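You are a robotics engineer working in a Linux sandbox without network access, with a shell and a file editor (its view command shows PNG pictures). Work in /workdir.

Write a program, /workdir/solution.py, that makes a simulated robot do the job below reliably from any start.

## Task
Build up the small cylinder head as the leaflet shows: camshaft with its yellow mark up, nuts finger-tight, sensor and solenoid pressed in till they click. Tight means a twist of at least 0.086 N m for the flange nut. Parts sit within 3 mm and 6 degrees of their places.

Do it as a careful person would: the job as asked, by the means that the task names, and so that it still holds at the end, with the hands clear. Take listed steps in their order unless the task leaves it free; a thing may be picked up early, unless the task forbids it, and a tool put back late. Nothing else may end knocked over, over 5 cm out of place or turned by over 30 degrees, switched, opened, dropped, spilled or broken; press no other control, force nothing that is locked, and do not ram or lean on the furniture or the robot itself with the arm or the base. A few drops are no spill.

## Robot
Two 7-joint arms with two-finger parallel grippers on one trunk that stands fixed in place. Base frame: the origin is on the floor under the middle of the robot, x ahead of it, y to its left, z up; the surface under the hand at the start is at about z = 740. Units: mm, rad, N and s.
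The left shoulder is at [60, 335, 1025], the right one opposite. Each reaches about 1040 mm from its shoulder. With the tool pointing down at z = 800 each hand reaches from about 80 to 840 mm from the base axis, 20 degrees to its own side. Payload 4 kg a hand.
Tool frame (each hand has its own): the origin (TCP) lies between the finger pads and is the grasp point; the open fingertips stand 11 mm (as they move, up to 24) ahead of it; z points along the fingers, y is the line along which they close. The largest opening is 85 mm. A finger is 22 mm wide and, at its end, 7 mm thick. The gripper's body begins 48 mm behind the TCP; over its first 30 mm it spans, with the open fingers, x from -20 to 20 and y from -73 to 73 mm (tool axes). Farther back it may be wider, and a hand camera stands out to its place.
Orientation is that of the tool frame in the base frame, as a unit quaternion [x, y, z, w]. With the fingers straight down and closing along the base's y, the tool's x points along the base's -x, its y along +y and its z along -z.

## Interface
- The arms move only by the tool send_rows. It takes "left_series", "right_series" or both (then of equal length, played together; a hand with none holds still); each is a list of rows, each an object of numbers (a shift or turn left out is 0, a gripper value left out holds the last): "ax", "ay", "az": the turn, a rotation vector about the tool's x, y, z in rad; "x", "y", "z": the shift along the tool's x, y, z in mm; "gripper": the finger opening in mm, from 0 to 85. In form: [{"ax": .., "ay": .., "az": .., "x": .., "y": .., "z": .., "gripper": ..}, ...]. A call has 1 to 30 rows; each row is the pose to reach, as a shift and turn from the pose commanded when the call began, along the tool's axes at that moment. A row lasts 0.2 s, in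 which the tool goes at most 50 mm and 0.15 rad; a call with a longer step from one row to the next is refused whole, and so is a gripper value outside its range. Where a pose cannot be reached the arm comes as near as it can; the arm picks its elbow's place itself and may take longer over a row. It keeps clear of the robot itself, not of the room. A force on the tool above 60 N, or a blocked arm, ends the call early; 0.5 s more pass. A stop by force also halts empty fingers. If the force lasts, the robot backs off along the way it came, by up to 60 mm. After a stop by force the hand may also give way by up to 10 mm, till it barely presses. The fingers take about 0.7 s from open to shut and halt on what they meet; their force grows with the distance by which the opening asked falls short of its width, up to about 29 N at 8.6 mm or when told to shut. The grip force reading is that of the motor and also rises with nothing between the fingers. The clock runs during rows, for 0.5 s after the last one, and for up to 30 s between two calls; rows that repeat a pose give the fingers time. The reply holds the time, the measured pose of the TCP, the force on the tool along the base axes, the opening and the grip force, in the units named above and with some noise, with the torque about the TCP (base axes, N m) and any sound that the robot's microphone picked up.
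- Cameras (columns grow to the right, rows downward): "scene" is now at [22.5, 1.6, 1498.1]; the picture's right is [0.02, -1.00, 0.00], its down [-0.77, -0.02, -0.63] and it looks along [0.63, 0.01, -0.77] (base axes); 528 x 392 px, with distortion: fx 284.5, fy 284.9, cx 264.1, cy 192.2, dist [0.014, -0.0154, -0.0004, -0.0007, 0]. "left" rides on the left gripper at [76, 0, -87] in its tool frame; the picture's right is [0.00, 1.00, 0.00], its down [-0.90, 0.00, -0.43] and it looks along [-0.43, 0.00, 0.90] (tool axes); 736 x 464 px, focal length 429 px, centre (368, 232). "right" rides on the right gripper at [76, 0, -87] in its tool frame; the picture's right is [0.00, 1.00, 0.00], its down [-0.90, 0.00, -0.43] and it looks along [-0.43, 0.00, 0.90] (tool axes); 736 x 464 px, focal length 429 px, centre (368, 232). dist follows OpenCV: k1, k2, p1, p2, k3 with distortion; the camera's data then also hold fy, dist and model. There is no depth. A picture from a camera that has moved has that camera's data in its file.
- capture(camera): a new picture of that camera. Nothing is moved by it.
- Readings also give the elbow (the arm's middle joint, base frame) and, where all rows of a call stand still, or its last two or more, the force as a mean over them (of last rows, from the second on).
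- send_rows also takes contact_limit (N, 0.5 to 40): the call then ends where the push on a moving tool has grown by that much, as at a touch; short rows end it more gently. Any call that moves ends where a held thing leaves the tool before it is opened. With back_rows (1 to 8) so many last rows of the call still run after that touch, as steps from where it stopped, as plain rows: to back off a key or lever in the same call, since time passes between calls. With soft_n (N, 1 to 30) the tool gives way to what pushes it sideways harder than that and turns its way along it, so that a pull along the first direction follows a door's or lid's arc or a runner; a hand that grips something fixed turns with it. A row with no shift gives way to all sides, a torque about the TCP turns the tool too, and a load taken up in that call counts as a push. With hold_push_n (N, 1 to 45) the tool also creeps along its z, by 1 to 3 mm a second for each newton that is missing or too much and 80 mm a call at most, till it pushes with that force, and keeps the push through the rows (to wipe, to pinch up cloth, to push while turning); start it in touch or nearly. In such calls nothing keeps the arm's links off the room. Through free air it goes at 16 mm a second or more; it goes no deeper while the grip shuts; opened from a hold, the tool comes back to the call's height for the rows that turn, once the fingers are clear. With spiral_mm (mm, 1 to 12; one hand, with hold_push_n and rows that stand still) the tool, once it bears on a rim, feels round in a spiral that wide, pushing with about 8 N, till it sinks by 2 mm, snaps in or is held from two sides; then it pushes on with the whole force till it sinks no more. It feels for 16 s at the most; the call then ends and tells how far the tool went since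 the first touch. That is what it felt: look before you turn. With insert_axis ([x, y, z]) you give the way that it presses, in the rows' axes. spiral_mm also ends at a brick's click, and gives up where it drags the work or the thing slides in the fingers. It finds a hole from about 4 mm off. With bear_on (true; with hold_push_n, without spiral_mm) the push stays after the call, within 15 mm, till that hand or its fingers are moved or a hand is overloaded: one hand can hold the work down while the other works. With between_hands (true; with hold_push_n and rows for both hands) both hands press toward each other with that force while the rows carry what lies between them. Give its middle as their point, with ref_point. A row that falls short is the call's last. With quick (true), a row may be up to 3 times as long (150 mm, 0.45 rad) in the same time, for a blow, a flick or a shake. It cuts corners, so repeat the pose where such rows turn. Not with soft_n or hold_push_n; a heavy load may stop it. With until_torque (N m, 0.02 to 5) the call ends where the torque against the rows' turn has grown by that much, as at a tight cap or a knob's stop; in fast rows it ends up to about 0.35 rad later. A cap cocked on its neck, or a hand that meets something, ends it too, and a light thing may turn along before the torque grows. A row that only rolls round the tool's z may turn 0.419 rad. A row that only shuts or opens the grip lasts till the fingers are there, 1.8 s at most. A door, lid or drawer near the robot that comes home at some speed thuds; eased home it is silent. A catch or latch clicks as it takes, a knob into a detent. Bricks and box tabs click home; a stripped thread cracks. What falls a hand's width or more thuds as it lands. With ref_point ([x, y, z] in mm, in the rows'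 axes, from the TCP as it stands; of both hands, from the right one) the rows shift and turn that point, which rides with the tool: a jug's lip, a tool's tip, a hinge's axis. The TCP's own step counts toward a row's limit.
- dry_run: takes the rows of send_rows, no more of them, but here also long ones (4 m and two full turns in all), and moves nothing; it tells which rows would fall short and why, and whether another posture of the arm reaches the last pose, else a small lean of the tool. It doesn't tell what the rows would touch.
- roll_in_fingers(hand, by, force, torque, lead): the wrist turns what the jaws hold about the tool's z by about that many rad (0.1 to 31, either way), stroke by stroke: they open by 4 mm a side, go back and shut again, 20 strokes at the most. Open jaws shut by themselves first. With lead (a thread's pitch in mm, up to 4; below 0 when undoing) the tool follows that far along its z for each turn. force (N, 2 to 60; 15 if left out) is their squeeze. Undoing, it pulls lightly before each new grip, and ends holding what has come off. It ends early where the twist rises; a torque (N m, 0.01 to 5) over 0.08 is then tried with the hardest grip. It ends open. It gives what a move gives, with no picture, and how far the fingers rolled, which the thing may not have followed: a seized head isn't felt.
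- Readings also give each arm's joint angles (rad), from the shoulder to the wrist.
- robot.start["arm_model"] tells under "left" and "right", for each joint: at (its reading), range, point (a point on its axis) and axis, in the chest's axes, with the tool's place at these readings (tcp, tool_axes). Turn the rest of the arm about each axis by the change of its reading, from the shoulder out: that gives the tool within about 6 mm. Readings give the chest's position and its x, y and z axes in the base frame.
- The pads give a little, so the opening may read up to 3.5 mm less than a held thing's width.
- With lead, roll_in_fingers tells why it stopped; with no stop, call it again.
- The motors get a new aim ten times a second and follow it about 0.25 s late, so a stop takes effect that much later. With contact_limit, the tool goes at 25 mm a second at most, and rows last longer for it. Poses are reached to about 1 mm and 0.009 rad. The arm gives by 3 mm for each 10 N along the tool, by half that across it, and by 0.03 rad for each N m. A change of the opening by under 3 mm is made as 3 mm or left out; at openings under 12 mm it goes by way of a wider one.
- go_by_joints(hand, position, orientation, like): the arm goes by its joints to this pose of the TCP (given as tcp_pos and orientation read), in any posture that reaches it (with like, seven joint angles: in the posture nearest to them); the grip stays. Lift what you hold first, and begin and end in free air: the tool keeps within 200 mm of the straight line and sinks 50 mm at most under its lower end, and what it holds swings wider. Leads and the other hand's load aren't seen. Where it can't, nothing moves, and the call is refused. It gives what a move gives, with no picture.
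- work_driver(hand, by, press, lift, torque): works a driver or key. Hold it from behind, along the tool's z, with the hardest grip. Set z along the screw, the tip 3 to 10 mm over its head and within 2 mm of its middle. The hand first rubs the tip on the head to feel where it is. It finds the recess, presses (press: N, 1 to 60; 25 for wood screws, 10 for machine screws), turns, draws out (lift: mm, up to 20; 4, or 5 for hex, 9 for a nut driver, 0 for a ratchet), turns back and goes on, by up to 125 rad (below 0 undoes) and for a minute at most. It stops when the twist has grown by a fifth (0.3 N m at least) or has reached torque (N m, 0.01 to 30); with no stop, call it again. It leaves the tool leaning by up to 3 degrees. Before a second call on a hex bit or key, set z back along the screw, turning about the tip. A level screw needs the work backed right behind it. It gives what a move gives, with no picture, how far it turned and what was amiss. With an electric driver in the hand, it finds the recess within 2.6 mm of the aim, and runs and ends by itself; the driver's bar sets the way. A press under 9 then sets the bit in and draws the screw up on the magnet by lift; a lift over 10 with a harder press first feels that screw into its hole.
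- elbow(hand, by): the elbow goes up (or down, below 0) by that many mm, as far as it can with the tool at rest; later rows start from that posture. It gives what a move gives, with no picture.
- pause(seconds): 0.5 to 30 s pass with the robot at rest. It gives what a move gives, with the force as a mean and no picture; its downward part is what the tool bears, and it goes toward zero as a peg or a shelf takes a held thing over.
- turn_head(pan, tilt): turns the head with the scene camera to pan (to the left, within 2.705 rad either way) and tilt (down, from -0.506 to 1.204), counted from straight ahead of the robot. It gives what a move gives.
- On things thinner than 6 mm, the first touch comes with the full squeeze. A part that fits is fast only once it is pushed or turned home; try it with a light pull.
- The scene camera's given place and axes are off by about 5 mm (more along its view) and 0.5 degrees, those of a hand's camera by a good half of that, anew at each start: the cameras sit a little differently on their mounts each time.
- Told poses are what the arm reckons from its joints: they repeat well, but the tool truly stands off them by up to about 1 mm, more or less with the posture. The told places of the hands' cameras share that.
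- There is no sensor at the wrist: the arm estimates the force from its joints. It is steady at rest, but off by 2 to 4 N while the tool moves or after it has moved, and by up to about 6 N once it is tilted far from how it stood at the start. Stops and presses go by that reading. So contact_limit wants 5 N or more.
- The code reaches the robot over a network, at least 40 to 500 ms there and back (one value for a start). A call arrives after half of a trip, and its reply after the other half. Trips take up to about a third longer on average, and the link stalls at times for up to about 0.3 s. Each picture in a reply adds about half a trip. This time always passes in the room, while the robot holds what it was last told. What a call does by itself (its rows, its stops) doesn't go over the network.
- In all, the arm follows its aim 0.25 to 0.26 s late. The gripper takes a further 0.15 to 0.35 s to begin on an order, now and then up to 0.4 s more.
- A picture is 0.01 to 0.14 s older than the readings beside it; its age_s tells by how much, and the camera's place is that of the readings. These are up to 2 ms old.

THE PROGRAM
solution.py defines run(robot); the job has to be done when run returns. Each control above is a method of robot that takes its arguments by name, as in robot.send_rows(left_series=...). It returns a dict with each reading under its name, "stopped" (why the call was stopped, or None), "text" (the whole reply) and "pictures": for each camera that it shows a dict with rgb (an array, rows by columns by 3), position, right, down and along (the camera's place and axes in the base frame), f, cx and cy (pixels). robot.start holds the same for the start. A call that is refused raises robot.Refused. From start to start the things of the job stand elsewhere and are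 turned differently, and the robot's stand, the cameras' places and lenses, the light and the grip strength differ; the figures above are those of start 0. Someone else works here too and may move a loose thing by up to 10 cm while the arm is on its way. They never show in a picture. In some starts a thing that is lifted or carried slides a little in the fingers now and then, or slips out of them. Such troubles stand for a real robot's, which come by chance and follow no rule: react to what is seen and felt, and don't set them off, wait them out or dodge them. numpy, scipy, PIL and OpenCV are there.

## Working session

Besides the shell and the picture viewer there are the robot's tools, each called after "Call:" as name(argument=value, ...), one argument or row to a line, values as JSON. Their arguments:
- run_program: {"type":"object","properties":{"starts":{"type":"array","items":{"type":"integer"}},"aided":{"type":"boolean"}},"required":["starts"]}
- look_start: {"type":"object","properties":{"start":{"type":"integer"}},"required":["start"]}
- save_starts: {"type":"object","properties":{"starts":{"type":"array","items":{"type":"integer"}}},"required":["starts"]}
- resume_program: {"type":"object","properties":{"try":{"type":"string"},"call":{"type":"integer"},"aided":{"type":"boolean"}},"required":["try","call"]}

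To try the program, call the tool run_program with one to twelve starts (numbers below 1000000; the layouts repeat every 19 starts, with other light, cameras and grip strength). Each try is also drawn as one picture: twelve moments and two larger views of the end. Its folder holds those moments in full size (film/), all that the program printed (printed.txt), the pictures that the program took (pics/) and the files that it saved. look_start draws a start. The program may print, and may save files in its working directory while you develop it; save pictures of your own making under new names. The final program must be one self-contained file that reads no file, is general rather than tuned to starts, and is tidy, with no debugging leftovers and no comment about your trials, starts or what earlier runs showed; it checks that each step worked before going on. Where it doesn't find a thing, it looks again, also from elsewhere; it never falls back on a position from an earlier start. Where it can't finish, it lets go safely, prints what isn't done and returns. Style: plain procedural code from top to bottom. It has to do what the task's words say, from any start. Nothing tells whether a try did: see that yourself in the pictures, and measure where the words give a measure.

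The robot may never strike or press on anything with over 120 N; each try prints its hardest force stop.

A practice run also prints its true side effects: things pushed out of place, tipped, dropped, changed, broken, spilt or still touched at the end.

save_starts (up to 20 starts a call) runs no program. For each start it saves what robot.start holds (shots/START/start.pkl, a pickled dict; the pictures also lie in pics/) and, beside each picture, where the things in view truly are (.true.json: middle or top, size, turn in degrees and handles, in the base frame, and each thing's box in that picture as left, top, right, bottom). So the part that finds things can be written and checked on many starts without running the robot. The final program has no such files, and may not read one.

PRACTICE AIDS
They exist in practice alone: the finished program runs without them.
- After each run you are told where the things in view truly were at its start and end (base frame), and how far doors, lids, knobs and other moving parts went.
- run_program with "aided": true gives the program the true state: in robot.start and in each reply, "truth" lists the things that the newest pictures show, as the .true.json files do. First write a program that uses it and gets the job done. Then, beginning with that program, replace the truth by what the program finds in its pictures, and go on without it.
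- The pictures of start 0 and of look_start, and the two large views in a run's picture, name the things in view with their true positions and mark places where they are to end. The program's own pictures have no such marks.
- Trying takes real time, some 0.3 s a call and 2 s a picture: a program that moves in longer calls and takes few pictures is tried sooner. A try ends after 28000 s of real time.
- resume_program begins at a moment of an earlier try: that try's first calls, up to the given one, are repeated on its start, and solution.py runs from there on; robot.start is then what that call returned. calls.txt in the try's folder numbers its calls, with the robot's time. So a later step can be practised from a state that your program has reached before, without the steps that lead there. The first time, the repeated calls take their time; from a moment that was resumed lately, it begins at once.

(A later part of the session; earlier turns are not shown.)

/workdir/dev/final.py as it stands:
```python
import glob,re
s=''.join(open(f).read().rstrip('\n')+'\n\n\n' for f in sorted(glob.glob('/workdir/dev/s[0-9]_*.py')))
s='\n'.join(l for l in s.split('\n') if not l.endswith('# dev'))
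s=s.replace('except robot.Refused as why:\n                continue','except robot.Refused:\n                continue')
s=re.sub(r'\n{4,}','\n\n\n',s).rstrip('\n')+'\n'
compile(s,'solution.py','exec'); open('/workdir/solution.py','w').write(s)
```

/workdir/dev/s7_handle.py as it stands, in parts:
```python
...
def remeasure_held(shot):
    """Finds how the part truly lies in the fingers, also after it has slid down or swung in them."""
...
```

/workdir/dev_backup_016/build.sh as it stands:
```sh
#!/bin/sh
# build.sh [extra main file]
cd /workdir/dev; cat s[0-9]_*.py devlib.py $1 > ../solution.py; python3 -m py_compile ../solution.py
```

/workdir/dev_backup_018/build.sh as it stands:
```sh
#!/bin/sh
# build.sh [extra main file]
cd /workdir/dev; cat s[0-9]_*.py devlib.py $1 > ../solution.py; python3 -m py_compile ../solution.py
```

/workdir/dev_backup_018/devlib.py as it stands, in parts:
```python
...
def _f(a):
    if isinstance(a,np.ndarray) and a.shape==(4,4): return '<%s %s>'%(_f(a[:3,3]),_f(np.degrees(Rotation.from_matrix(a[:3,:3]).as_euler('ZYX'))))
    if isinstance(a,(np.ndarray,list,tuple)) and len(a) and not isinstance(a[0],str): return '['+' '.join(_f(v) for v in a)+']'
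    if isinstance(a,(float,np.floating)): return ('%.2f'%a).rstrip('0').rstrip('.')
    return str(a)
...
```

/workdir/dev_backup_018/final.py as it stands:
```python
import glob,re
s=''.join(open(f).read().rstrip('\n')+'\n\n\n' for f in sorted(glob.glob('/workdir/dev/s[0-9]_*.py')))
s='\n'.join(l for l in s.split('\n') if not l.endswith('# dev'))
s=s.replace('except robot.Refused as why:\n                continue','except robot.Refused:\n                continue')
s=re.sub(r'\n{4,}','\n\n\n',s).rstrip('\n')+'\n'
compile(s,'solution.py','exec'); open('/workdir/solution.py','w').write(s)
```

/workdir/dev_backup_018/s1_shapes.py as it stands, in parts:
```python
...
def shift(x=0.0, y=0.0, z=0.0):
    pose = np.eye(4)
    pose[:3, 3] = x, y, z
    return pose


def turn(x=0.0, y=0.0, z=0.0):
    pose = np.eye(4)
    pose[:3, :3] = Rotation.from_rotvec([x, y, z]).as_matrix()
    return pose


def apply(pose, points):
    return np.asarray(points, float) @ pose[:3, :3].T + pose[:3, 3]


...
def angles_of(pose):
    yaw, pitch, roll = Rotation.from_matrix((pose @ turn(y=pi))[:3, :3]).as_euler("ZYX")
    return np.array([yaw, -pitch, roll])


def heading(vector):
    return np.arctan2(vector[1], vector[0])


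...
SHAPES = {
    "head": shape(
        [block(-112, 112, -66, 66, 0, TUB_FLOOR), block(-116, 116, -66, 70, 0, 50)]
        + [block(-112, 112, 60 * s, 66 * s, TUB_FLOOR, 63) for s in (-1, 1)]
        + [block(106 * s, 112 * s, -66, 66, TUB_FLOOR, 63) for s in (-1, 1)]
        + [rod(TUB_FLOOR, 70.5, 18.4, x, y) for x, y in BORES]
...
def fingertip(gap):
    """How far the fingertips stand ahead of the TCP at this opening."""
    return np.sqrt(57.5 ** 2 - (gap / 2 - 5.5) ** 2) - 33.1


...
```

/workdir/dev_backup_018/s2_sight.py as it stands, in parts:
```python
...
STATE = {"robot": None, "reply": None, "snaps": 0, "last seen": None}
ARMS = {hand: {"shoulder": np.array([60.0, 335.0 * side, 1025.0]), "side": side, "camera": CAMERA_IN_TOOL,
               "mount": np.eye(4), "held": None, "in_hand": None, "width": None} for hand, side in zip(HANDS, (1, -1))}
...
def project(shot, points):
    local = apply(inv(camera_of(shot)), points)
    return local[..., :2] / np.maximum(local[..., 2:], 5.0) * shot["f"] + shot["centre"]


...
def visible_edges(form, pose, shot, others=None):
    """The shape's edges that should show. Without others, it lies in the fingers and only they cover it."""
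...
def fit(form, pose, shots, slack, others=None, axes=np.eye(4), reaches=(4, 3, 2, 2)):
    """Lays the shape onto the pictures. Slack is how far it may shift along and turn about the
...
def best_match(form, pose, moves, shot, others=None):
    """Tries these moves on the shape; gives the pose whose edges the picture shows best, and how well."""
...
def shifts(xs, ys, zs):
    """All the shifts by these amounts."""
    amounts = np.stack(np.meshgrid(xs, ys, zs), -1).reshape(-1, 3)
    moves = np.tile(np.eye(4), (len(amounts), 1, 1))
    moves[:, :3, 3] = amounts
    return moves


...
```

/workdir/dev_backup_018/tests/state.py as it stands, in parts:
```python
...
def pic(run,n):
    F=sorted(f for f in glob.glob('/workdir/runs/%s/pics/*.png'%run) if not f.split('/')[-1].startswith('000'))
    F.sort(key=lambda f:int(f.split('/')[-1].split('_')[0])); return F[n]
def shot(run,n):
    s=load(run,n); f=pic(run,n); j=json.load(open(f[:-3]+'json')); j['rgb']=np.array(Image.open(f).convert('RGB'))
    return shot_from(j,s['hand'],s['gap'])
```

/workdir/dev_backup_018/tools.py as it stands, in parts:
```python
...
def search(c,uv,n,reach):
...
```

```bash
cd /workdir; python3 - <<'P'
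import glob,re,collections,numpy as np
rows=[]
for f in sorted(glob.glob('runs/01[2-9]_*/log.txt')):
    kind=None
    for l in open(f):
        m=re.search(r'PLAN (\w+)',l)
        if m: kind=m[1]
        m=re.search(r'held <\[(.*?)\] \[(.*?)\]> (\S+) <\[(.*?)\] \[(.*?)\]> (\S+)',l)
        if m: rows.append((f.split('/')[1],l.split()[0],kind,float(m[3]),float(m[6]),m[1],m[4],m[5]))
print(len(rows))
for k in ('tappet','camshaft','cap','nut','solenoid','sensor'):
    a=np.array([r[3] for r in rows if r[2]==k]); print(k,len(a),np.percentile(a,[0,1,5,50,95]).round(2))
for r in rows:
    if r[3]<0.36 or r[4]>r[3]+0.03: print(r)
P
```

```text
1700
tappet 500 [0.41 0.45 0.53 0.68 0.82]
camshaft 143 [0.22 0.31 0.45 0.51 0.58]
cap 237 [0.11 0.14 0.59 0.77 0.86]
nut 466 [0.29 0.4  0.44 0.61 0.76]
solenoid 117 [0.23 0.34 0.47 0.63 0.71]
sensor 121 [0.17 0.33 0.46 0.58 0.67]
('012_start204', '301.0', None, 0.09, 0.85, '1.68 0.25 0.07', '0.35 0.02 6.01', '0.22 -0.05 -0.2')
('012_start204', '590.3', None, 0.56, 0.65, '-0.91 -0.02 -0.36', '-1.32 0.01 -1.62', '-0.09 -0.01 -0')
('012_start205', '288.3', None, 0.73, 0.77, '-0.25 0.03 -0.24', '0.05 0.03 -0.61', '-0.19 0.08 0.05')
('012_start208', '530.9', None, 0.24, 0.55, '0.97 -0.18 0.11', '-0.1 -0 -0.52', '0.32 5.41 0.01')
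('012_start209', '173.6', None, 0.73, 0.77, '-0.39 0.02 -0.16', '-0.08 0.01 -0.65', '0 -0.12 0.02')
('014_start103', '219.4', 'tappet', 0.74, 0.82, '-1.03 -0.11 -0.26', '-0.21 -0.09 -1.41', '-0.01 -0.38 -0')
('014_start109', '702.0', 'cap', 0.83, 0.87, '-0.21 0.01 -0.32', '0.04 0.01 -0.62', '0.16 -0.36 -0.01')
('014_start109', '2097.2', 'nut', 0.66, 0.71, '-0.4 0 -0.09', '-0.01 0.02 -0.61', '0.02 0.06 -0')
('014_start111', '357.1', 'tappet', 0.42, 0.82, '1.88 -0 0.09', '0.02 0.03 3.71', '0 0.14 -0.09')
('014_start111', '589.9', 'cap', 0.31, 0.25, '1.94 0.07 0.01', '0.86 -0.13 1.03', '0.41 -2.17 -0.07')
('014_start111', '593.9', 'cap', 0.33, 0.22, '1.95 0.08 0.02', '0.79 -0.07 1.25', '0.29 2.48 -0.01')
('014_start111', '956.9', 'nut', 0.57, 0.62, '-0.86 -0.02 -0.04', '-0.11 -0.01 -1.09', '0.01 -0.03 0.01')
('015_start100', '193.2', 'tappet', 0.61, 0.65, '0.07 0.03 -0.19', '0.22 0.01 -0.48', '-0 -0.33 0.08')
('015_start101', '263.0', 'tappet', 0.46, 0.57, '1.01 0.02 0.11', '-0.02 -0.01 2.03', '0 0.28 -0.12')
('015_start101', '673.2', 'tappet', 0.57, 0.66, '-0.39 0.02 -0.19', '0.13 0.07 -0.91', '0 -0.79 0.01')
('015_start101', '1242.8', 'tappet', 0.53, 0.67, '-0.47 -0.03 -0.26', '0.19 -0.08 -1.11', '-0 -0.95 0.02')
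('015_start102', '187.4', 'tappet', 0.62, 0.8, '1.3 -0.06 0.23', '0.19 0.01 1.82', '0 -0.37 0.13')
('015_start104', '135.7', 'tappet', 0.64, 0.72, '-0.59 -0.02 -0.19', '-0.02 -0.03 -1.05', '0 -0.6 0.02')
('015_start105', '969.6', 'nut', 0.29, 0.28, '-1.03 -0.08 0.01', '-0.04 -0.12 -0.57', '-0 -0.16 -0.02')
('015_start106', '219.6', 'tappet', 0.72, 0.76, '-0.61 0.01 -0.15', '-0.15 -0.01 -0.86', '-0 -0.06 -0.01')
('015_start107', '666.2', 'nut', 0.65, 0.69, '-0.61 0.02 -0.06', '-0.07 0.02 -0.83', '-0.06 0.03 0.02')
('015_start107', '1885.5', 'sensor', 0.5, 0.56, '-0.59 -0.03 0.21', '-2.88 -0.06 0.87', '-0.06 1.79 0.8')
('015_start112', '559.5', 'cap', 0.66, 0.74, '0.52 -0.09 -0.31', '0.98 -0.05 -0.87', '0.13 -0.27 -0.02')
('015_start112', '1137.6', 'nut', 0.6, 0.64, '-0.58 -0.06 -0.04', '-0.07 -0.06 -0.79', '0.02 -0.02 -0.01')
('015_start113', '222.7', 'tappet', 0.62, 0.67, '-0.37 -0.05 -0.14', '0 -0.06 -0.76', '-0 -0.15 -0.13')
('015_start113', '281.5', 'tappet', 0.65, 0.7, '-0.43 -0.06 -0.17', '-0.03 -0.06 -0.82', '-0 -0.17 -0.04')
('015_start113', '359.3', 'tappet', 0.7, 0.76, '0.17 -0.03 -0.27', '0.35 -0.03 -0.56', '-0 -0.74 0.01')
('015_start113', '491.9', 'cap', 0.22, 0.27, '0.92 0.08 0.01', '0.52 -0.28 1.48', '0.28 4.21 -0.01')
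('015_start113', '496.3', 'cap', 0.32, 0.29, '1.61 -0.02 0.01', '-0.51 0.01 -0.16', '1.29 -4.4 -0.28')
('015_start114', '232.3', 'tappet', 0.56, 0.64, '1.21 -0.08 0.17', '0.08 -0.05 1.93', '-0 0.2 0.03')
('015_start114', '483.6', 'camshaft', 0.44, 0.61, '0.02 -0.05 -0.16', '0.25 -0.01 0.95', '-0.05 2.08 -0')
('015_start114', '567.7', 'cap', 0.25, 0.22, '1.67 -0.01 -0.02', '0.53 0.03 0.51', '-0.43 -4.49 0.11')
('015_start114', '570.8', 'cap', 0.3, 0.26, '1.64 -0.02 -0.02', '0.26 0.08 0.45', '-0.98 -4.66 0.2')
('015_start206', '500.7', 'tappet', 0.61, 0.7, '0.83 0 0.17', '-0.02 -0.01 1.49', '-0 0.32 0.02')
('015_start206', '608.7', 'tappet', 0.49, 0.8, '1.53 0.06 0.24', '-0.03 -0 2.61', '0 0.22 0.01')
('015_start206', '666.3', 'camshaft', 0.3, 0.54, '-0.58 -0.01 0.03', '0.2 0.03 2.38', '-0.07 3.02 -0')
('016_start115', '129.3', 'tappet', 0.75, 0.79, '-0.08 -0.02 -0.18', '0.19 -0.01 -0.59', '0 -0.68 0.04')
('016_start115', '795.2', 'tappet', 0.45, 0.71, '1.54 -0.11 0.22', '-0.02 -0.01 2.49', '0 -0.11 0.11')
('016_start115', '945.4', 'camshaft', 0.32, 0.59, '1.03 0.04 0.2', '-0.08 -0.02 2.44', '-0.16 -2.62 0')
('016_start115', '3112.6', 'solenoid', 0.46, 0.65, '0.39 -0.07 0.02', '-1.07 -0.09 0.96', '-0.04 -2.23 -0.32')
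('016_start115', '3234.7', 'sensor', 0.17, 0.21, '1.55 -0.43 -0.02', '4.07 0.1 -1.33', '-0.27 13.59 0.39')
('016_start116', '369.7', 'cap', 0.13, 0.25, '1.48 -0.08 0', '1.01 0.28 2.59', '0.8 -2.43 -0.14')
('016_start116', '372.8', 'cap', 0.13, 0.22, '0.06 0.01 -0.01', '0.6 0.3 4.16', '-0.33 -4.74 0.09')
('016_start116', '2551.0', 'solenoid', 0.42, 0.56, '2.64 -0.15 0.17', '0.14 -0.02 1.41', '0.01 -0.52 0.01')
('016_start117', '178.2', 'tappet', 0.66, 0.7, '-0.06 -0 -0.14', '0.18 -0 -0.53', '-0 -0.69 -0.01')
('016_start118', '124.8', 'tappet', 0.57, 0.64, '1.38 -0.05 0.13', '0.03 -0.01 2.43', '-0 0.38 0')
('016_start118', '2514.4', 'solenoid', 0.23, 0.48, '1.56 0.14 0.21', '-0.14 0.1 2.88', '0 -0.53 0.23')
('016_start119', '1745.4', 'nut', 0.66, 0.73, '-0.79 0 -0.07', '-0.08 -0.01 -1.01', '-0.05 0.17 -0.01')
('016_start123', '1169.0', 'tappet', 0.65, 0.71, '-0.25 0 -0.16', '0.16 -0 -0.81', '0 -0.91 0.05')
('016_start123', '1738.2', 'nut', 0.66, 0.72, '-0.7 0.04 -0.06', '-0.09 0.03 -0.93', '-0.03 0.16 0.01')
('016_start125', '1805.2', 'camshaft', 0.22, 0.53, '-0.17 0.11 -0.07', '-0.57 -0.05 4.5', '-0.1 -0.21 0')
('016_start125', '1873.1', 'cap', 0.8, 0.85, '-0.21 -0.03 -0.21', '0.05 -0.03 -0.52', '0.05 -0.04 -0.06')
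('016_start126', '954.0', 'cap', 0.82, 0.86, '-0.07 0.02 -0.27', '0.19 0 -0.57', '0.07 -0.12 0.02')
('016_start126', '1478.8', 'nut', 0.74, 0.78, '-0.47 -0.02 -0.06', '-0.02 -0.03 -0.65', '-0.1 -0.26 -0.01')
('019_start141', '1672.6', 'sensor', 0.58, 0.64, '0.46 0.07 0.3', '0.66 0.07 1.06', '0.03 0.62 -0')
('019_start143', '148.9', 'tappet', 0.45, 0.74, '2.1 0.06 0.08', '0.06 -0.02 3.94', '-0 -0.02 -0.02')
('019_start143', '514.2', 'cap', 0.82, 0.88, '0.03 -0.01 -0.28', '0.36 -0.01 -0.7', '0.03 0.02 -0.04')
('019_start144', '181.8', 'tappet', 0.52, 0.65, '1.33 -0.13 0.15', '0.05 -0.05 2.06', '-0 -0.04 -0.14')
('019_start145', '516.1', 'cap', 0.15, 0.37, '1.42 -0.1 0.02', '0.59 0.04 8.64', '-0.25 -3.35 0.13')
('019_start145', '1047.5', 'cap', 0.11, 0.89, '0.43 0.06 -0.02', '0.58 0.05 7.27', '0.34 -0.4 -0.21')
('019_start145', '2368.8', 'solenoid', 0.33, 0.68, '1.81 -0.14 0.07', '-0.66 -0.06 3.77', '0 0.02 0.03')
('019_start146', '1294.7', 'nut', 0.72, 0.78, '-0.57 -0.02 -0.06', '-0.05 -0.01 -0.78', '-0.01 0.23 0.01')
('019_start147', '177.6', 'tappet', 0.5, 0.72, '1.11 -0.08 0.19', '-0.11 0.02 2.22', '-0 0.3 -0.05')
('019_start147', '496.5', 'camshaft', 0.41, 0.54, '0.31 -0.02 0.32', '-0.22 -0.01 1.1', '0.08 -1.66 0')
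('019_start147', '2044.2', 'sensor', 0.32, 0.54, '1.58 0.06 0.08', '-1.38 -0.04 2.95', '0.02 -0.79 0.37')
('019_start148', '236.0', 'tappet', 0.47, 0.69, '1.9 0 0.08', '0.17 -0.03 3.46', '-0 -0.17 -0.04')
('019_start148', '244.8', 'tappet', 0.47, 0.63, '1.37 -0.06 0.19', '0.11 -0.06 2.41', '0 -0.15 -0.07')
('019_start149', '269.7', 'tappet', 0.72, 0.76, '-0.42 0.01 -0.17', '-0.01 -0.02 -0.72', '-0 -0.28 -0.03')
('019_start150', '624.3', 'cap', 0.8, 0.84, '-0.35 -0 -0.24', '-0.12 -0.01 -0.53', '0.05 -0.26 -0.01')
```

```bash
cd /workdir; ls runs/019_start145/pics | sed -n 100,112p; grep -n "51[0-9]\.\|52[01]\." runs/019_start145/calls.txt | cut -c1-200
```

```text
262_left.png
270_left.json
270_left.png
274_left.json
274_left.png
278_left.json
278_left.png
282_left.json
282_left.png
292_left.json
292_left.png
297_left.json
297_left.png
255:255 513.3 s send_rows
256:256 516.1 s send_rows
257:257 516.3 s capture
258:258 517.9 s send_rows
259:259 518.9 s send_rows
260:260 520.0 s send_rows
261:261 520.8 s send_rows
563:563 1520.4 s roll_in_fingers
564:564 1521.4 s send_rows
852:852 2512.6 s send_rows
853:853 2514.5 s send_rows
854:854 2516.3 s send_rows
855:855 2516.5 s capture
856:856 2517.8 s send_rows
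857:857 2520.1 s go_by_joints
858:858 2521.4 s send_rows
859:859 2521.5 s capture
```

```bash
cd /workdir/dev; cat tests/state.py; ls tests; for x in "014_start111 589.9" "015_start113 491.9" "015_start114 567.7" "016_start116 369.7" "016_start115 3234.7"; do set -- $x; echo "== $1"; grep -A12 -B1 "^ *$2 *held" ../runs/$1/log.txt | cut -c1-200; done
```

```text
import sys,pickle,numpy as np,json,glob
sys.path.insert(0,'/workdir')
import solution as S
from solution import *
from PIL import Image
def load(run,n):
    L=pickle.load(open('/workdir/runs/%s/shots.pkl'%run,'rb')); s=L[n]
    THINGS[:]=s['things']
    for t in THINGS:
        if t['seat'] is not None: t['seat']=min(SEATS[t['kind']],key=lambda q:norm(q-t['seat']))
    for h in HANDS: ARMS[h].update(s['arms'][h])
    BARE[:]=np.unpackbits(s['bare'])[:BARE.size].reshape(BARE.shape)
    return s
def pic(run,n):
    F=sorted(f for f in glob.glob('/workdir/runs/%s/pics/*.png'%run) if not f.split('/')[-1].startswith('000'))
    F.sort(key=lambda f:int(f.split('/')[-1].split('_')[0])); return F[n]
def shot(run,n):
    s=load(run,n); f=pic(run,n); j=json.load(open(f[:-3]+'json')); j['rgb']=np.array(Image.open(f).convert('RGB'))
    return shot_from(j,s['hand'],s['gap'])
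cases.py
d1.py
e1.py
g1.py
h1.py
m1.py
m2.py
mkheld.py
p1.py
p2.py
state.py
t2.py
t3.py
t8.py
t9.py
tab.py
== 014_start111
 589.9       shot 62 left
 589.9    held <[1.94 0.07 0.01] [0.4 -0.27 -0.03]> 0.31 <[0.86 -0.13 1.03] [0.41 -2.17 -0.07]> 0.25
 589.9    head <[-0.03 -0.18 0.08] [0.09 0.02 -0.01]> 0.81
 593.9    settled <[0.41 0.32 0.45] [0.02 -0.29 -0.06]>
 593.9       shot 63 left
 593.9    held <[1.95 0.08 0.02] [0.41 -0.18 -0.06]> 0.33 <[0.79 -0.07 1.25] [0.29 2.48 -0.01]> 0.22
 593.9    head <[-0.06 0.08 -0.17] [-0.02 0.02 -0.02]> 0.8
 597.8    settled <[-0.54 0.1 -0.14] [-0 0.19 -0.26]>
 600.0    reply left stopped in row 8 (left hand): the force on the tool changed by as much as was asked |  p=[558 -82.6 889.8] F=[-3.7 -1.1 -0.8] T=[0.09 -0.58 0] gap=66.0 gf=36.4 j7=0.393
 600.0    felt <[-0.3 -0.18 -30.44] [-0 -0.27 -0.04]> p=[558 -82.6 889.8] F=[-3.7 -1.1 -0.8] T=[0.09 -0.58 0] gap=66.0 gf=36.4 j7=0.393
 600.0    proud cap 28.44
 607.7    reply left stopped in row 10 (left hand): it sank and bears again, or is held from two sides | the left tool went since the first touch: [-0.2, -1.1, -28.8] p=[557.9 -83.5 860.9] F=[-0.5 -3.
 607.7    pushed 10 [-0.1 -0.9 -28.9] p=[557.9 -83.5 860.9] F=[-0.5 -3.8 -1.1] T=[0.52 -0.03 0.12] gap=66.0 gf=36.9 j7=0.302
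 607.7    SPIRAL proud cap -0.46
== 015_start113
 491.9       shot 51 left
 491.9    held <[0.92 0.08 0.01] [1.11 0.52 -0.22]> 0.22 <[0.52 -0.28 1.48] [0.28 4.21 -0.01]> 0.27
 491.9    head <[0.09 0.11 -0.08] [-0 -0.02 -0]> 0.74
 496.3    settled <[-0.31 0.05 -1.01] [0.32 -0.03 0.24]>
 496.3       shot 52 left
 496.3    held <[1.61 -0.02 0.01] [0.58 0.07 0.07]> 0.32 <[-0.51 0.01 -0.16] [1.29 -4.4 -0.28]> 0.29
 496.3    head <[0.13 -0.17 -0.08] [-0 -0 -0.01]> 0.72
 500.7    settled <[-0.33 0.54 0.81] [0.32 -0.03 0.23]>
 503.3    reply left stopped in row 9 (left hand): the force on the tool changed by as much as was asked |  p=[540.8 34.6 888.5] F=[-3.3 0 0] T=[-0.01 -0.47 0.01] gap=66.1 gf=33.6 j7=0.958
 503.3    felt <[0.18 -0.33 -29.39] [-0.19 0.12 -0.32]> p=[540.8 34.6 888.5] F=[-3.3 0 0] T=[-0.01 -0.47 0.01] gap=66.1 gf=33.6 j7=0.958
 503.3    proud cap 27.39
 511.5    reply left stopped in row 10 (left hand): it sank and bears again, or is held from two sides | the left tool went since the first touch: [-0.4, 0.2, -27.5] p=[540.3 34.6 861.1] F=[-2.9 -1.8 
 511.5    pushed 10 [-0.5 0 -27.4] p=[540.3 34.6 861.1] F=[-2.9 -1.8 -0.5] T=[0.13 -0.17 -0.07] gap=66.1 gf=32.9 j7=0.883
 511.5    SPIRAL proud cap -0.01
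== 015_start114
 567.7       shot 60 left
 567.7    held <[1.67 -0.01 -0.02] [-0.37 -0.23 -0.03]> 0.25 <[0.53 0.03 0.51] [-0.43 -4.49 0.11]> 0.22
 567.7    head <[-0.11 0.24 -0.33] [-0 -0.02 0]> 0.77
 570.8    settled <[0.12 -0.7 -0.45] [-0.25 -0.01 -0.11]>
 570.8       shot 61 left
 570.8    held <[1.64 -0.02 -0.02] [-0.44 -0.22 -0.01]> 0.3 <[0.26 0.08 0.45] [-0.98 -4.66 0.2]> 0.26
 570.8    head <[-0.05 -0.06 0.17] [-0 0 -0.01]> 0.76
 574.0    settled <[-0.24 -0.04 -0.28] [0.32 -0.01 -0.1]>
 576.2    reply left stopped in row 8 (left hand): the force on the tool changed by as much as was asked |  p=[527.5 51.7 888.5] F=[0 0.2 2] T=[-0.03 -0.03 0.18] gap=66.1 gf=37.0 j7=-0.778
 576.2    felt <[0.26 0.28 -28.68] [-0.14 -0.01 -0.1]> p=[527.5 51.7 888.5] F=[0 0.2 2] T=[-0.03 -0.03 0.18] gap=66.1 gf=37.0 j7=-0.778
 576.2    proud cap 26.68
 589.8    reply left stopped in row 10 (left hand): it sank and bears again, or is held from two sides | the left tool went since the first touch: [0.4, 0.0, -28.6] p=[528 51.5 860] F=[0.2 -1 1.7] T=[
 589.8    pushed 10 [0.5 -0.2 -28.5] p=[528 51.5 860] F=[0.2 -1 1.7] T=[0.14 0.1 0.05] gap=66.1 gf=35.9 j7=-0.716
 589.8    SPIRAL proud cap -1.82
== 016_start116
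 369.7       shot 45 left
 369.7    held <[1.48 -0.08 0] [-0.37 -0.09 0.06]> 0.13 <[1.01 0.28 2.59] [0.8 -2.43 -0.14]> 0.25
 369.7    head <[-0.15 0.35 0.03] [0.02 -0 -0.01]> 0.73
 372.8    settled <[0.51 0.2 0.37] [-0.09 -0.16 -0.43]>
 372.8       shot 46 left
 372.8    held <[0.06 0.01 -0.01] [-0.08 0.1 0.04]> 0.13 <[0.6 0.3 4.16] [-0.33 -4.74 0.09]> 0.22
 372.8    head <[0.17 -0.02 0.09] [-0.02 0 -0.01]> 0.76
 375.9    settled <[0.32 0.23 1.06] [-0.11 -0.16 -0.31]>
 377.8    reply left stopped in row 7 (left hand): the force on the tool changed by as much as was asked |  p=[433.9 -36 890] F=[-1.1 0.2 0.5] T=[-0.03 -0.08 -0.07] gap=65.2 gf=34.1 j7=-0.894
 377.8    felt <[0.55 0.15 -30.14] [-0.23 -0.16 -0.19]> p=[433.9 -36 890] F=[-1.1 0.2 0.5] T=[-0.03 -0.08 -0.07] gap=65.2 gf=34.1 j7=-0.894
 377.8    proud cap 28.14
 380.9    reply left stopped in row 10 (left hand): the held thing left the tool | the left tool went since the first touch: [-5.3, -0.9, 3.4] p=[428.7 -36.9 893.6] F=[-8 4.4 20.5] T=[0.26 0.25 -0.54]
 380.9    pushed 10 [-5.2 -0.9 3.6] p=[428.7 -36.9 893.6] F=[-8 4.4 20.5] T=[0.26 0.25 -0.54] gap=30.7 gf=21.9 j7=-0.899
 380.9    SPIRAL proud cap 31.74
== 016_start115
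3234.7       shot 203 right
3234.7    held <[1.55 -0.43 -0.02] [0 0.23 0.24]> 0.17 <[4.07 0.1 -1.33] [-0.27 13.59 0.39]> 0.21
3234.7    head <[0.82 1.51 -0.06] [0.25 -0 0]> 0.08
3234.7 NOT PLACED
3234.7    bring over 0.27 38
3234.7    dry every row is in reach 0.73
3234.7    carry 22 [410 90] top 122.77 worst 1.44
3245.0    reply right stopped in row 12 (right hand): the force on the tool changed by as much as was asked |  p=[526.7 3.3 773.7] F=[1.8 0.3 1.8] T=[-0.08 0.38 -0.08] gap=23.5 gf=39.0 j7=2.285
3245.0    felt <[6.9 0.04 -5.11] [-0 0 0]> p=[526.7 3.3 773.7] F=[1.8 0.3 1.8] T=[-0.08 0.38 -0.08] gap=23.5 gf=39.0 j7=2.285
3261.6       shot 204 left
3261.6    things
3261.6    head <[-3.98 -11.78 0.11] [-0.65 -0 0]> 0.1
3265.2       shot 205 left
3265.2    things
```

```bash
cd /workdir/dev; cat s2_sight.py
```

```text
# ---------------------------------------------------------------- what the program knows

CAMERA_LEAN = np.arctan2(0.4289, 0.9033)
CAMERA_IN_TOOL = shift(76, 0, -87) @ turn(y=-CAMERA_LEAN) @ turn(z=pi / 2)

STATE = {"robot": None, "reply": None, "snaps": 0, "last seen": None}
ARMS = {hand: {"shoulder": np.array([60.0, 335.0 * side, 1025.0]), "side": side, "camera": CAMERA_IN_TOOL,
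               "mount": np.eye(4), "held": None, "in_hand": None, "width": None} for hand, side in zip(HANDS, (1, -1))}
THINGS = []  # each has a kind, a pose (None while it is held) and, once it is in the head, a seat
MISSING = []  # the kind and the last known place of each part that has to be found anew
FAILED = []  # the hand and the tool's pose of each try that came to nothing
TABLE_GRID = np.stack(np.meshgrid(np.arange(150.0, 1050, 10), np.arange(-700.0, 700, 10), TABLE), -1)[:, :, 0]
BARE = np.zeros(TABLE_GRID.shape[:2], bool)  # where the table was last seen bare


def new_thing(kind, pose, score, fallen=False):
    return {"kind": kind, "pose": pose, "score": score, "fallen": fallen, "seat": None, "done": False, "snaps": None}


def forget(things):
    THINGS[:] = [thing for thing in THINGS if not any(thing is old for old in things)]


def of_kind(kind):
    return [thing for thing in THINGS if thing["kind"] == kind]


def the(kind):
    return next(iter(of_kind(kind)), None)


def placed(but=None):
    return [thing for thing in THINGS if thing["pose"] is not None and thing is not but]


def loose(kind):
    return [thing for thing in placed() if thing["kind"] == kind and thing["seat"] is None]


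def seated():
    return [thing for thing in THINGS if thing["seat"] is not None]


def tool_pose(hand):
    pose = shift(*STATE["reply"][hand + "_tcp_pos"])
    pose[:3, :3] = Rotation.from_quat(STATE["reply"][hand + "_orientation"]).as_matrix()
    return pose


def finger_gap(hand):
    return STATE["reply"][hand + "_finger_gap"]


# ---------------------------------------------------------------- pictures

def told_place(picture):
    told = shift(*picture["position"])
    told[:3, :3] = Rotation.from_matrix(np.stack([picture[k] for k in ("right", "down", "along")], 1)).as_matrix()
    return told


def shot_from(picture, hand, gap):
    """A hand camera's picture with all that is needed to measure in it."""
    told = told_place(picture)
    colours = np.asarray(picture["rgb"], np.float32)
    shot = {"hand": hand, "gap": gap, "told": told, "tool": told @ inv(ARMS[hand]["camera"]), "f": picture["f"],
            "centre": np.array([picture["cx"], picture["cy"]]), "colours": cv2.GaussianBlur(colours, (0, 0), 0.7)}
    smooth = cv2.GaussianBlur(colours, (0, 0), 1.2)
    shot["slopes"] = np.stack([cv2.Sobel(smooth, -1, 1, 0), cv2.Sobel(smooth, -1, 0, 1)], 2) / 8
    covered = silhouette(shot, gripper_solids(gap), shot["tool"])
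    if ARMS[hand]["held"]:
        covered |= silhouette(shot, SHAPES[ARMS[hand]["held"]["kind"]]["solids"], shot["tool"] @ ARMS[hand]["in_hand"])
    shot["covered"] = cv2.dilate(covered, np.ones((7, 7), np.uint8))
    return shot


def take_shot(hand):
    reply = STATE["robot"].capture(camera=hand)
    dev_shot(hand, reply)  # dev
    return shot_from(reply["pictures"][hand], hand, finger_gap(hand))


def camera_of(shot):
    return shot["told"] @ ARMS[shot["hand"]]["mount"]


def project(shot, points):
    local = apply(inv(camera_of(shot)), points)
    return local[..., :2] / np.maximum(local[..., 2:], 5.0) * shot["f"] + shot["centre"]


def on_level(shot, pixels, z):
    """The points at height z that these pixels show."""
    camera = camera_of(shot)
    flat = (np.asarray(pixels, float) - shot["centre"]) / shot["f"]
    rays = flat @ camera[:3, :2].T + camera[:3, 2]
    return camera[:3, 3] + rays * (z - camera[2, 3]) / np.minimum(rays[..., 2:], -1e-3)


def silhouette(shot, solids, pose):
    mask = np.zeros(shot["colours"].shape[:2], np.uint8)
    for solid in solids:
        points = apply(pose, corners_of(solid))
        if apply(inv(camera_of(shot)), points)[:, 2].min() > 10:
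            cv2.fillConvexPoly(mask, cv2.convexHull(np.round(project(shot, points)).astype(np.int32)), 1)
    return mask


def hidden(points, eye, solids):
    """Which points have one of the solids between them and the eye."""
    rays = eye - points
    rays[np.abs(rays) < 1e-6] = 1e-6
    result = np.zeros(len(points), bool)
    for solid in solids:
        start, half = points - solid["middle"], solid["half"] - 0.25
        a, b = (-half - start) / rays, (half - start) / rays
        enter, leave = np.minimum(a, b), np.maximum(a, b)
        if solid["round"]:
            speed, along = (rays[:, :2] ** 2).sum(1), (start[:, :2] * rays[:, :2]).sum(1)
            root = np.sqrt(np.maximum(along ** 2 - speed * ((start[:, :2] ** 2).sum(1) - half[0] ** 2), 0))
            enter[:, 0], leave[:, 0] = (-along - root) / speed, (-along + root) / speed
        result |= np.maximum(enter.max(1), 0) < np.minimum(leave.min(1), 1)
    return result


def visible_edges(form, pose, shot, others=None):
    """The shape's edges that should show. Without others, it lies in the fingers and only they cover it."""
    eye = camera_of(shot)[:3, 3]
    local_eye, edges = apply(inv(pose), eye), [form["edges"]]
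    for solid in form["outlined"]:
        towards, (radius, _, half) = (local_eye - solid["middle"])[:2], solid["half"]
        for side in (-1, 1):
            a = heading(towards) + side * np.arccos(min(1, radius / norm(towards)))
            point = solid["middle"] + [radius * np.cos(a), radius * np.sin(a), 0]
            edges.append(line(point - [0, 0, half], point + [0, 0, half]))
    edges = np.vstack(edges)
    points = apply(pose, edges[:, :3])
    pixels = project(shot, points)
    rows, columns = shot["covered"].shape
    shown = (pixels > 4).all(1) & (pixels < [columns - 5, rows - 5]).all(1)
    shown &= ~hidden(edges[:, :3], local_eye, form["solids"])
    if others is None:
        in_front = [(shot["tool"], finger_pads(shot["gap"] - 1.5))]
    else:
        in_front = [(thing["pose"], SHAPES[thing["kind"]]["solids"]) for thing in others]
        shown &= sample(shot["covered"], pixels) == 0
    for place, solids in in_front:
        back = inv(place)
        shown[shown] = ~hidden(apply(back, points[shown]), apply(back, eye), solids)
    return edges[shown]


def sample(image, pixels):
    pixels = np.clip(np.round(pixels), 0, [image.shape[1] - 1, image.shape[0] - 1]).astype(int)
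    return image[pixels[..., 1], pixels[..., 0]]


def in_picture(edges, pose, shot):
    """Edge points in the camera's frame, their pixels and the edges' normals there."""
    local = inv(camera_of(shot)) @ pose
    points, tangents = apply(local, edges[:, :3]), edges[:, 3:] @ local[:3, :3].T
    flat = points[:, :2] / points[:, 2:]
    normals = (tangents[:, :2] - flat * tangents[:, 2:])[:, ::-1] * [1, -1]
    return points, flat * shot["f"] + shot["centre"], normals / (norm(normals, axis=1, keepdims=True) + 1e-9)


def edge_equations(edges, pose, shot, reach):
    """For each edge point: how it moves with a twist in the camera's frame, how far off the
    picture's edge lies (within reach pixels), and how clear that edge is."""
    points, pixels, normals = in_picture(edges, pose, shot)
    steps = np.arange(-reach - 1, reach + 1.01, 0.5)
    profiles = 0
    for aside in (-1, 0, 1):
        at = (pixels + aside * normals[:, ::-1] * [-1, 1])[:, None] + steps[:, None] * normals[:, None]
        profiles = profiles + cv2.remap(shot["colours"], at.astype(np.float32), None, cv2.INTER_LINEAR) / 3
    slope = norm(profiles[:, 2:] - profiles[:, :-2], axis=2) / np.sqrt(3)
    steps, before, here, after = steps[2:-2], slope[:, :-2], slope[:, 1:-1], slope[:, 2:]
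    peaks = here * (here >= before) * (here > after) * np.exp(-0.5 * (steps / (0.6 * reach)) ** 2)
    pick = np.arange(len(edges)), peaks.argmax(1)
    a, b, c = before[pick], here[pick], after[pick]
    offsets = steps[pick[1]] + 0.25 * np.clip((a - c) / np.minimum(a - 2 * b + c, -1e-6), -1, 1)
    clarity = np.clip((b - 2) / 12, 0, 1) * (peaks.max(1) > 0)
    depth = points[:, 2:]
    gain = np.hstack([normals, -(normals * points[:, :2]).sum(1, keepdims=True) / depth]) * shot["f"] / depth
    return np.hstack([gain, np.cross(points, gain)]), offsets, clarity


def robust_step(matrix, offsets, clarity, reach, slack, so_far):
    """The least-squares step that heeds no stray edges and keeps within about the slack."""
    step = np.zeros(len(slack))
    for scale in (reach, reach / 2, reach / 4, reach / 4):
        weights = 0.25 * clarity / (1 + ((offsets - matrix @ step) / max(scale, 0.5)) ** 2)
        step = np.linalg.solve((matrix.T * weights) @ matrix + np.diag(slack ** -2.0),
                               (matrix.T * weights) @ offsets - so_far / slack ** 2)
    return step


def twist_seen(frame, shot):
    """Turns a twist in this frame into one in the camera's frame."""
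    local = inv(camera_of(shot)) @ frame
    axes = local[:3, :3]
    return np.block([[axes, np.cross(local[:3, 3], axes.T).T], [np.zeros((3, 3)), axes]])


def twisted(pose, frame, twist):
    return frame @ shift(*twist[:3]) @ turn(*twist[3:]) @ inv(frame) @ pose


def fit(form, pose, shots, slack, others=None, axes=np.eye(4), reaches=(4, 3, 2, 2)):
    """Lays the shape onto the pictures. Slack is how far it may shift along and turn about the
    axes. Gives the pose and the share of its edges that the pictures bear out."""
    slack, so_far = np.maximum(slack, 1e-5), np.zeros(6)
    for number, reach in enumerate(reaches):
        if number in (0, len(reaches) - 2):
            views = [(shot, visible_edges(form, pose, shot, others)) for shot in shots]
        if sum(len(edges) for _, edges in views) < 25 * len(shots):
            return pose, 0.0
        frame, equations = axes.copy(), []
        frame[:3, 3] = apply(pose, form["middle"])
        for shot, edges in views:
            if len(edges):
                matrix, offsets, clarity = edge_equations(edges, pose, shot, reach)
                equations.append((matrix @ twist_seen(frame, shot), offsets, clarity))
        matrix, offsets, clarity = (np.concatenate(part) for part in zip(*equations))
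        step = robust_step(matrix, offsets, clarity, reach, slack, so_far)
        pose, so_far = twisted(pose, frame, step), so_far + step
    return pose, float(np.mean(clarity * np.exp(-0.5 * ((offsets - matrix @ step) / 0.7) ** 2)))


def best(fits):
    """Of these pairs of a pose and its score, the one with the highest score."""
    return max(fits, key=lambda pair: pair[1])


def best_match(form, pose, moves, shot, others=None):
    """Tries these moves on the shape; gives the pose whose edges the picture shows best, and how well."""
    edges = visible_edges(form, pose, shot, others)
    if len(edges) < 25:
        return pose, 0.0
    edges, poses = edges[::1 + len(edges) // 250], moves @ pose
    normals = in_picture(edges, pose, shot)[2].astype(np.float32)
    pixels = project(shot, edges[:, :3] @ poses[:, :3, :3].transpose(0, 2, 1) + poses[:, None, :3, 3])
    slopes = np.einsum("snac,na->snc", sample(shot["slopes"], pixels), normals)
    scores = np.minimum(norm(slopes, axis=2) / 20, 1).mean(1)
    return poses[scores.argmax()], float(scores.max())


def shifts(xs, ys, zs):
    """All the shifts by these amounts."""
    amounts = np.stack(np.meshgrid(xs, ys, zs), -1).reshape(-1, 3)
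    moves = np.tile(np.eye(4), (len(amounts), 1, 1))
    moves[:, :3, 3] = amounts
    return moves


def slide(form, pose, shot, span, others):
    """Shifts the shape over the table, by up to span mm, to where it matches best."""
    pixel = norm(camera_of(shot)[:3, 3] - apply(pose, form["middle"])) / shot["f"]
    steps = np.linspace(-span, span, 2 * int(span / pixel / 1.5) + 1)
    return best_match(form, pose, shifts(steps, steps, 0), shot, others)


def calibrate(hand, shots, head):
    """Finds how the camera truly sits on the hand, from views of the head and of the fingers."""
    form, count = SHAPES["head"], len(shots)
    slack = np.r_[[5] * 3, [0.02] * 3, 30, 30, 1, 1e-3, 1e-3, 0.3, [0.3, 0.3, 0.3, 5e-4, 5e-4, 5e-4] * count]
    so_far = np.zeros(len(slack))
    for number, shot in enumerate(shots):
        pose = best(slide(form, head @ turn(z=a), shot, 17, []) for a in (-0.025, 0, 0.025))[0]
        pose = fit(form, pose, [shot], (9, 9, 5, 0.01, 0.01, 0.1), [], reaches=(5, 4, 3, 2))[0]
        off = inv(head) @ pose
        so_far[12 + 6 * number:][:6] = np.r_[off[:3, 3], Rotation.from_matrix(off[:3, :3]).as_rotvec()]
    for attempt, reach in enumerate((3, 3, 4, 3, 2, 2)):
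        equations = []
        for number, shot in enumerate(shots):
            own = slice(12 + 6 * number, 18 + 6 * number)
            pose = twisted(head, head, so_far[own])
            matrix, offsets, clarity = edge_equations(visible_edges(form, pose, shot, []), pose, shot, reach)
            rows = np.zeros((len(matrix), len(slack)))
            rows[:, :6] = -matrix
            rows[:, 6:12] = rows[:, own] = matrix @ twist_seen(head, shot)
            equations.append((rows, offsets, clarity))
            if attempt >= 2:
                edges = finger_edges(shot["gap"])
                matrix, offsets, clarity = edge_equations(edges, shot["tool"], shot, reach)
                equations.append((np.pad(-matrix, ((0, 0), (0, len(slack) - 6))), offsets, clarity))
        matrix, offsets, clarity = (np.concatenate(part) for part in zip(*equations))
        step = robust_step(matrix, offsets, clarity, reach, slack, so_far)
        ARMS[hand]["mount"] = ARMS[hand]["mount"] @ shift(*step[:3]) @ turn(*step[3:6])
        head, so_far = twisted(head, head, step[6:12]), so_far + step
    dev("calibrated", hand, so_far[:3], np.degrees(so_far[3:6]), "head", head[:3, 3], np.degrees(heading(head[:3, 0])), "views", so_far[12:].reshape(-1, 6)[:, :3].ravel())  # dev
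    return head, float(np.mean(clarity * np.exp(-0.5 * (offsets / 0.7) ** 2)))
```

```bash
cd /workdir/dev; ./build.sh; cat > tests/k1.py <<'P'
from state import *
for run,n in (('014_start111',62),('015_start113',51),('015_start114',60),('016_start116',45),('016_start116',46),('019_start145',52),('016_start115',203)):
    sh=shot(run,n); print(run,n,pic(run,n),sh['gap'])
    STATE['reply']={'time':0}
    print(remeasure_held(sh))
P
cd tests; python3 k1.py; cd ..; python3 final.py
```

```text
014_start111 62 /workdir/runs/014_start111/pics/337_left.png 66.0
   0.0    held <[1.94 0.07 0.01] [0.4 -0.27 -0.03]> 0.31 <[0.86 -0.13 1.03] [0.41 -2.17 -0.07]> 0.25
True
015_start113 51 /workdir/runs/015_start113/pics/257_left.png 66.1
   0.0    held <[0.92 0.08 0.01] [1.11 0.52 -0.22]> 0.22 <[0.52 -0.28 1.48] [0.28 4.21 -0.01]> 0.27
True
015_start114 60 /workdir/runs/015_start114/pics/342_left.png 66.1
   0.0    held <[1.67 -0.01 -0.02] [-0.37 -0.23 -0.03]> 0.25 <[0.53 0.03 0.51] [-0.43 -4.49 0.11]> 0.22
True
016_start116 45 /workdir/runs/016_start116/pics/245_left.png 66.1
   0.0    held <[1.48 -0.08 0] [-0.37 -0.09 0.06]> 0.13 <[1.01 0.28 2.59] [0.8 -2.43 -0.14]> 0.25
True
016_start116 46 /workdir/runs/016_start116/pics/249_left.png 65.2
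   0.0    held <[0.06 0.01 -0.01] [-0.08 0.1 0.04]> 0.13 <[0.6 0.3 4.16] [-0.33 -4.74 0.09]> 0.22
True
019_start145 52 /workdir/runs/019_start145/pics/297_left.png 66.5
   0.0    held <[1.42 -0.1 0.02] [0.09 0.04 -0.07]> 0.15 <[0.59 0.04 8.64] [-0.25 -3.35 0.13]> 0.37
True
016_start115 203 /workdir/runs/016_start115/pics/1176_right.png 23.5
   0.0    held <[1.55 -0.43 -0.02] [0 0.23 0.24]> 0.17 <[4.07 0.1 -1.33] [-0.27 13.59 0.39]> 0.21
True
```

```bash
cd /workdir/dev; ./build.sh; cat > tests/k2.py <<'P'
from state import *
tiles=[]
for run,n in (('014_start111',62),('015_start113',51),('015_start114',60),('016_start116',45),('016_start116',46),('019_start145',52)):
    sh=shot(run,n); STATE['reply']={'time':0}
    arm,tool=ARMS[sh['hand']],sh['tool']; believed=tool@arm['in_hand']
    pads = tool @ shift(z=fingertip(arm["width"]) - 8) @ turn(y=heading(-tool[2, [2, 0]]))
    res=[]
    for a in np.arange(-0.5,0.51,0.04):
        mv=shifts(np.arange(-6,6.1,0.5),0,np.arange(-3,14,0.5))
        p0=pads@turn(y=a)@inv(pads)@believed
        p=best_match(SHAPES['cap'],p0,pads@mv@inv(pads),sh)[0]
        res.append(fit(SHAPES['cap'],p,[sh],(1,0.4,1,0.02,0.03,0.02),axes=pads,reaches=(3,2,2)))
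    res.sort(key=lambda r:-r[1])
    for p,s in res[:3]: print(run,n,S._f(inv(pads)@p@inv(believed)@pads),round(s,2),'tilt',np.degrees(angles_of(tool)).round())
    im=np.array(Image.open(pic(run,n)).convert('RGB')); im=cv2.resize(im,None,fx=2,fy=2)
    for p,c in ((believed,(255,0,0)),(res[0][0],(0,255,0))):
        for q in project(sh,apply(p,visible_edges(SHAPES['cap'],p,sh)[:,:3])): cv2.circle(im,tuple(np.round(q*2+0.5).astype(int).tolist()),1,c,-1)
    tiles.append(im[480:900,400:1080])
Image.fromarray(np.vstack([np.hstack(tiles[k:k+2]) for k in (0,2,4)])).save('/tmp/a.png')
P
cd tests; python3 k2.py; cd ..; python3 final.py
```

```text
014_start111 62 <[2.13 0.1 -0.2] [0.26 -0.02 -0.16]> 0.31 tilt [102.  -0.  -0.]
014_start111 62 <[1.83 0.04 0.09] [0.45 -0.69 -0.02]> 0.3 tilt [102.  -0.  -0.]
014_start111 62 <[-0.99 -0.11 1.19] [0.16 -12.05 -0.4]> 0.25 tilt [102.  -0.  -0.]
015_start113 51 <[-0.68 0.06 -0.02] [1.18 -4.54 -0.91]> 0.29 tilt [77. -0. -0.]
015_start113 51 <[1.03 -0.13 0.58] [0.32 3.37 0.07]> 0.28 tilt [77. -0. -0.]
015_start113 51 <[1.49 0.1 -0.41] [0.54 2.35 -0.42]> 0.26 tilt [77. -0. -0.]
015_start114 60 <[2.51 -0.2 -0.7] [0.09 0.09 -0.22]> 0.27 tilt [-180.    0.    0.]
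015_start114 60 <[2.41 -0.21 -0.65] [0.07 -0.71 -0.3]> 0.27 tilt [-180.    0.    0.]
015_start114 60 <[1.28 -0.2 -0.46] [-0.59 -3.15 0.58]> 0.25 tilt [-180.    0.    0.]
016_start116 45 <[3.08 -0.18 -0.05] [0.06 0.47 -0.38]> 0.32 tilt [180.  -0.  -0.]
016_start116 45 <[2.65 -0.06 0.49] [0.13 -0.61 -0.52]> 0.32 tilt [180.  -0.  -0.]
016_start116 45 <[1.88 0.11 1.47] [0.6 -2.56 -0.45]> 0.28 tilt [180.  -0.  -0.]
016_start116 46 <[3.66 -0.12 1.07] [-0.13 -0.52 -0.43]> 0.27 tilt [180.  -0.   0.]
016_start116 46 <[3.5 -0.01 1.46] [-0.18 0.53 -0.49]> 0.26 tilt [180.  -0.   0.]
016_start116 46 <[3.34 -0.15 1.15] [0.2 -2.56 -0.04]> 0.26 tilt [180.  -0.   0.]
019_start145 52 <[-0.42 -0.14 10.98] [-0.01 -0.13 0.77]> 0.82 tilt [79.  0.  0.]
019_start145 52 <[-0.57 -0.14 11.16] [-0.08 -0.48 0.66]> 0.82 tilt [79.  0.  0.]
019_start145 52 <[-0.54 -0.14 11.18] [-0 0.17 0.69]> 0.8 tilt [79.  0.  0.]
```

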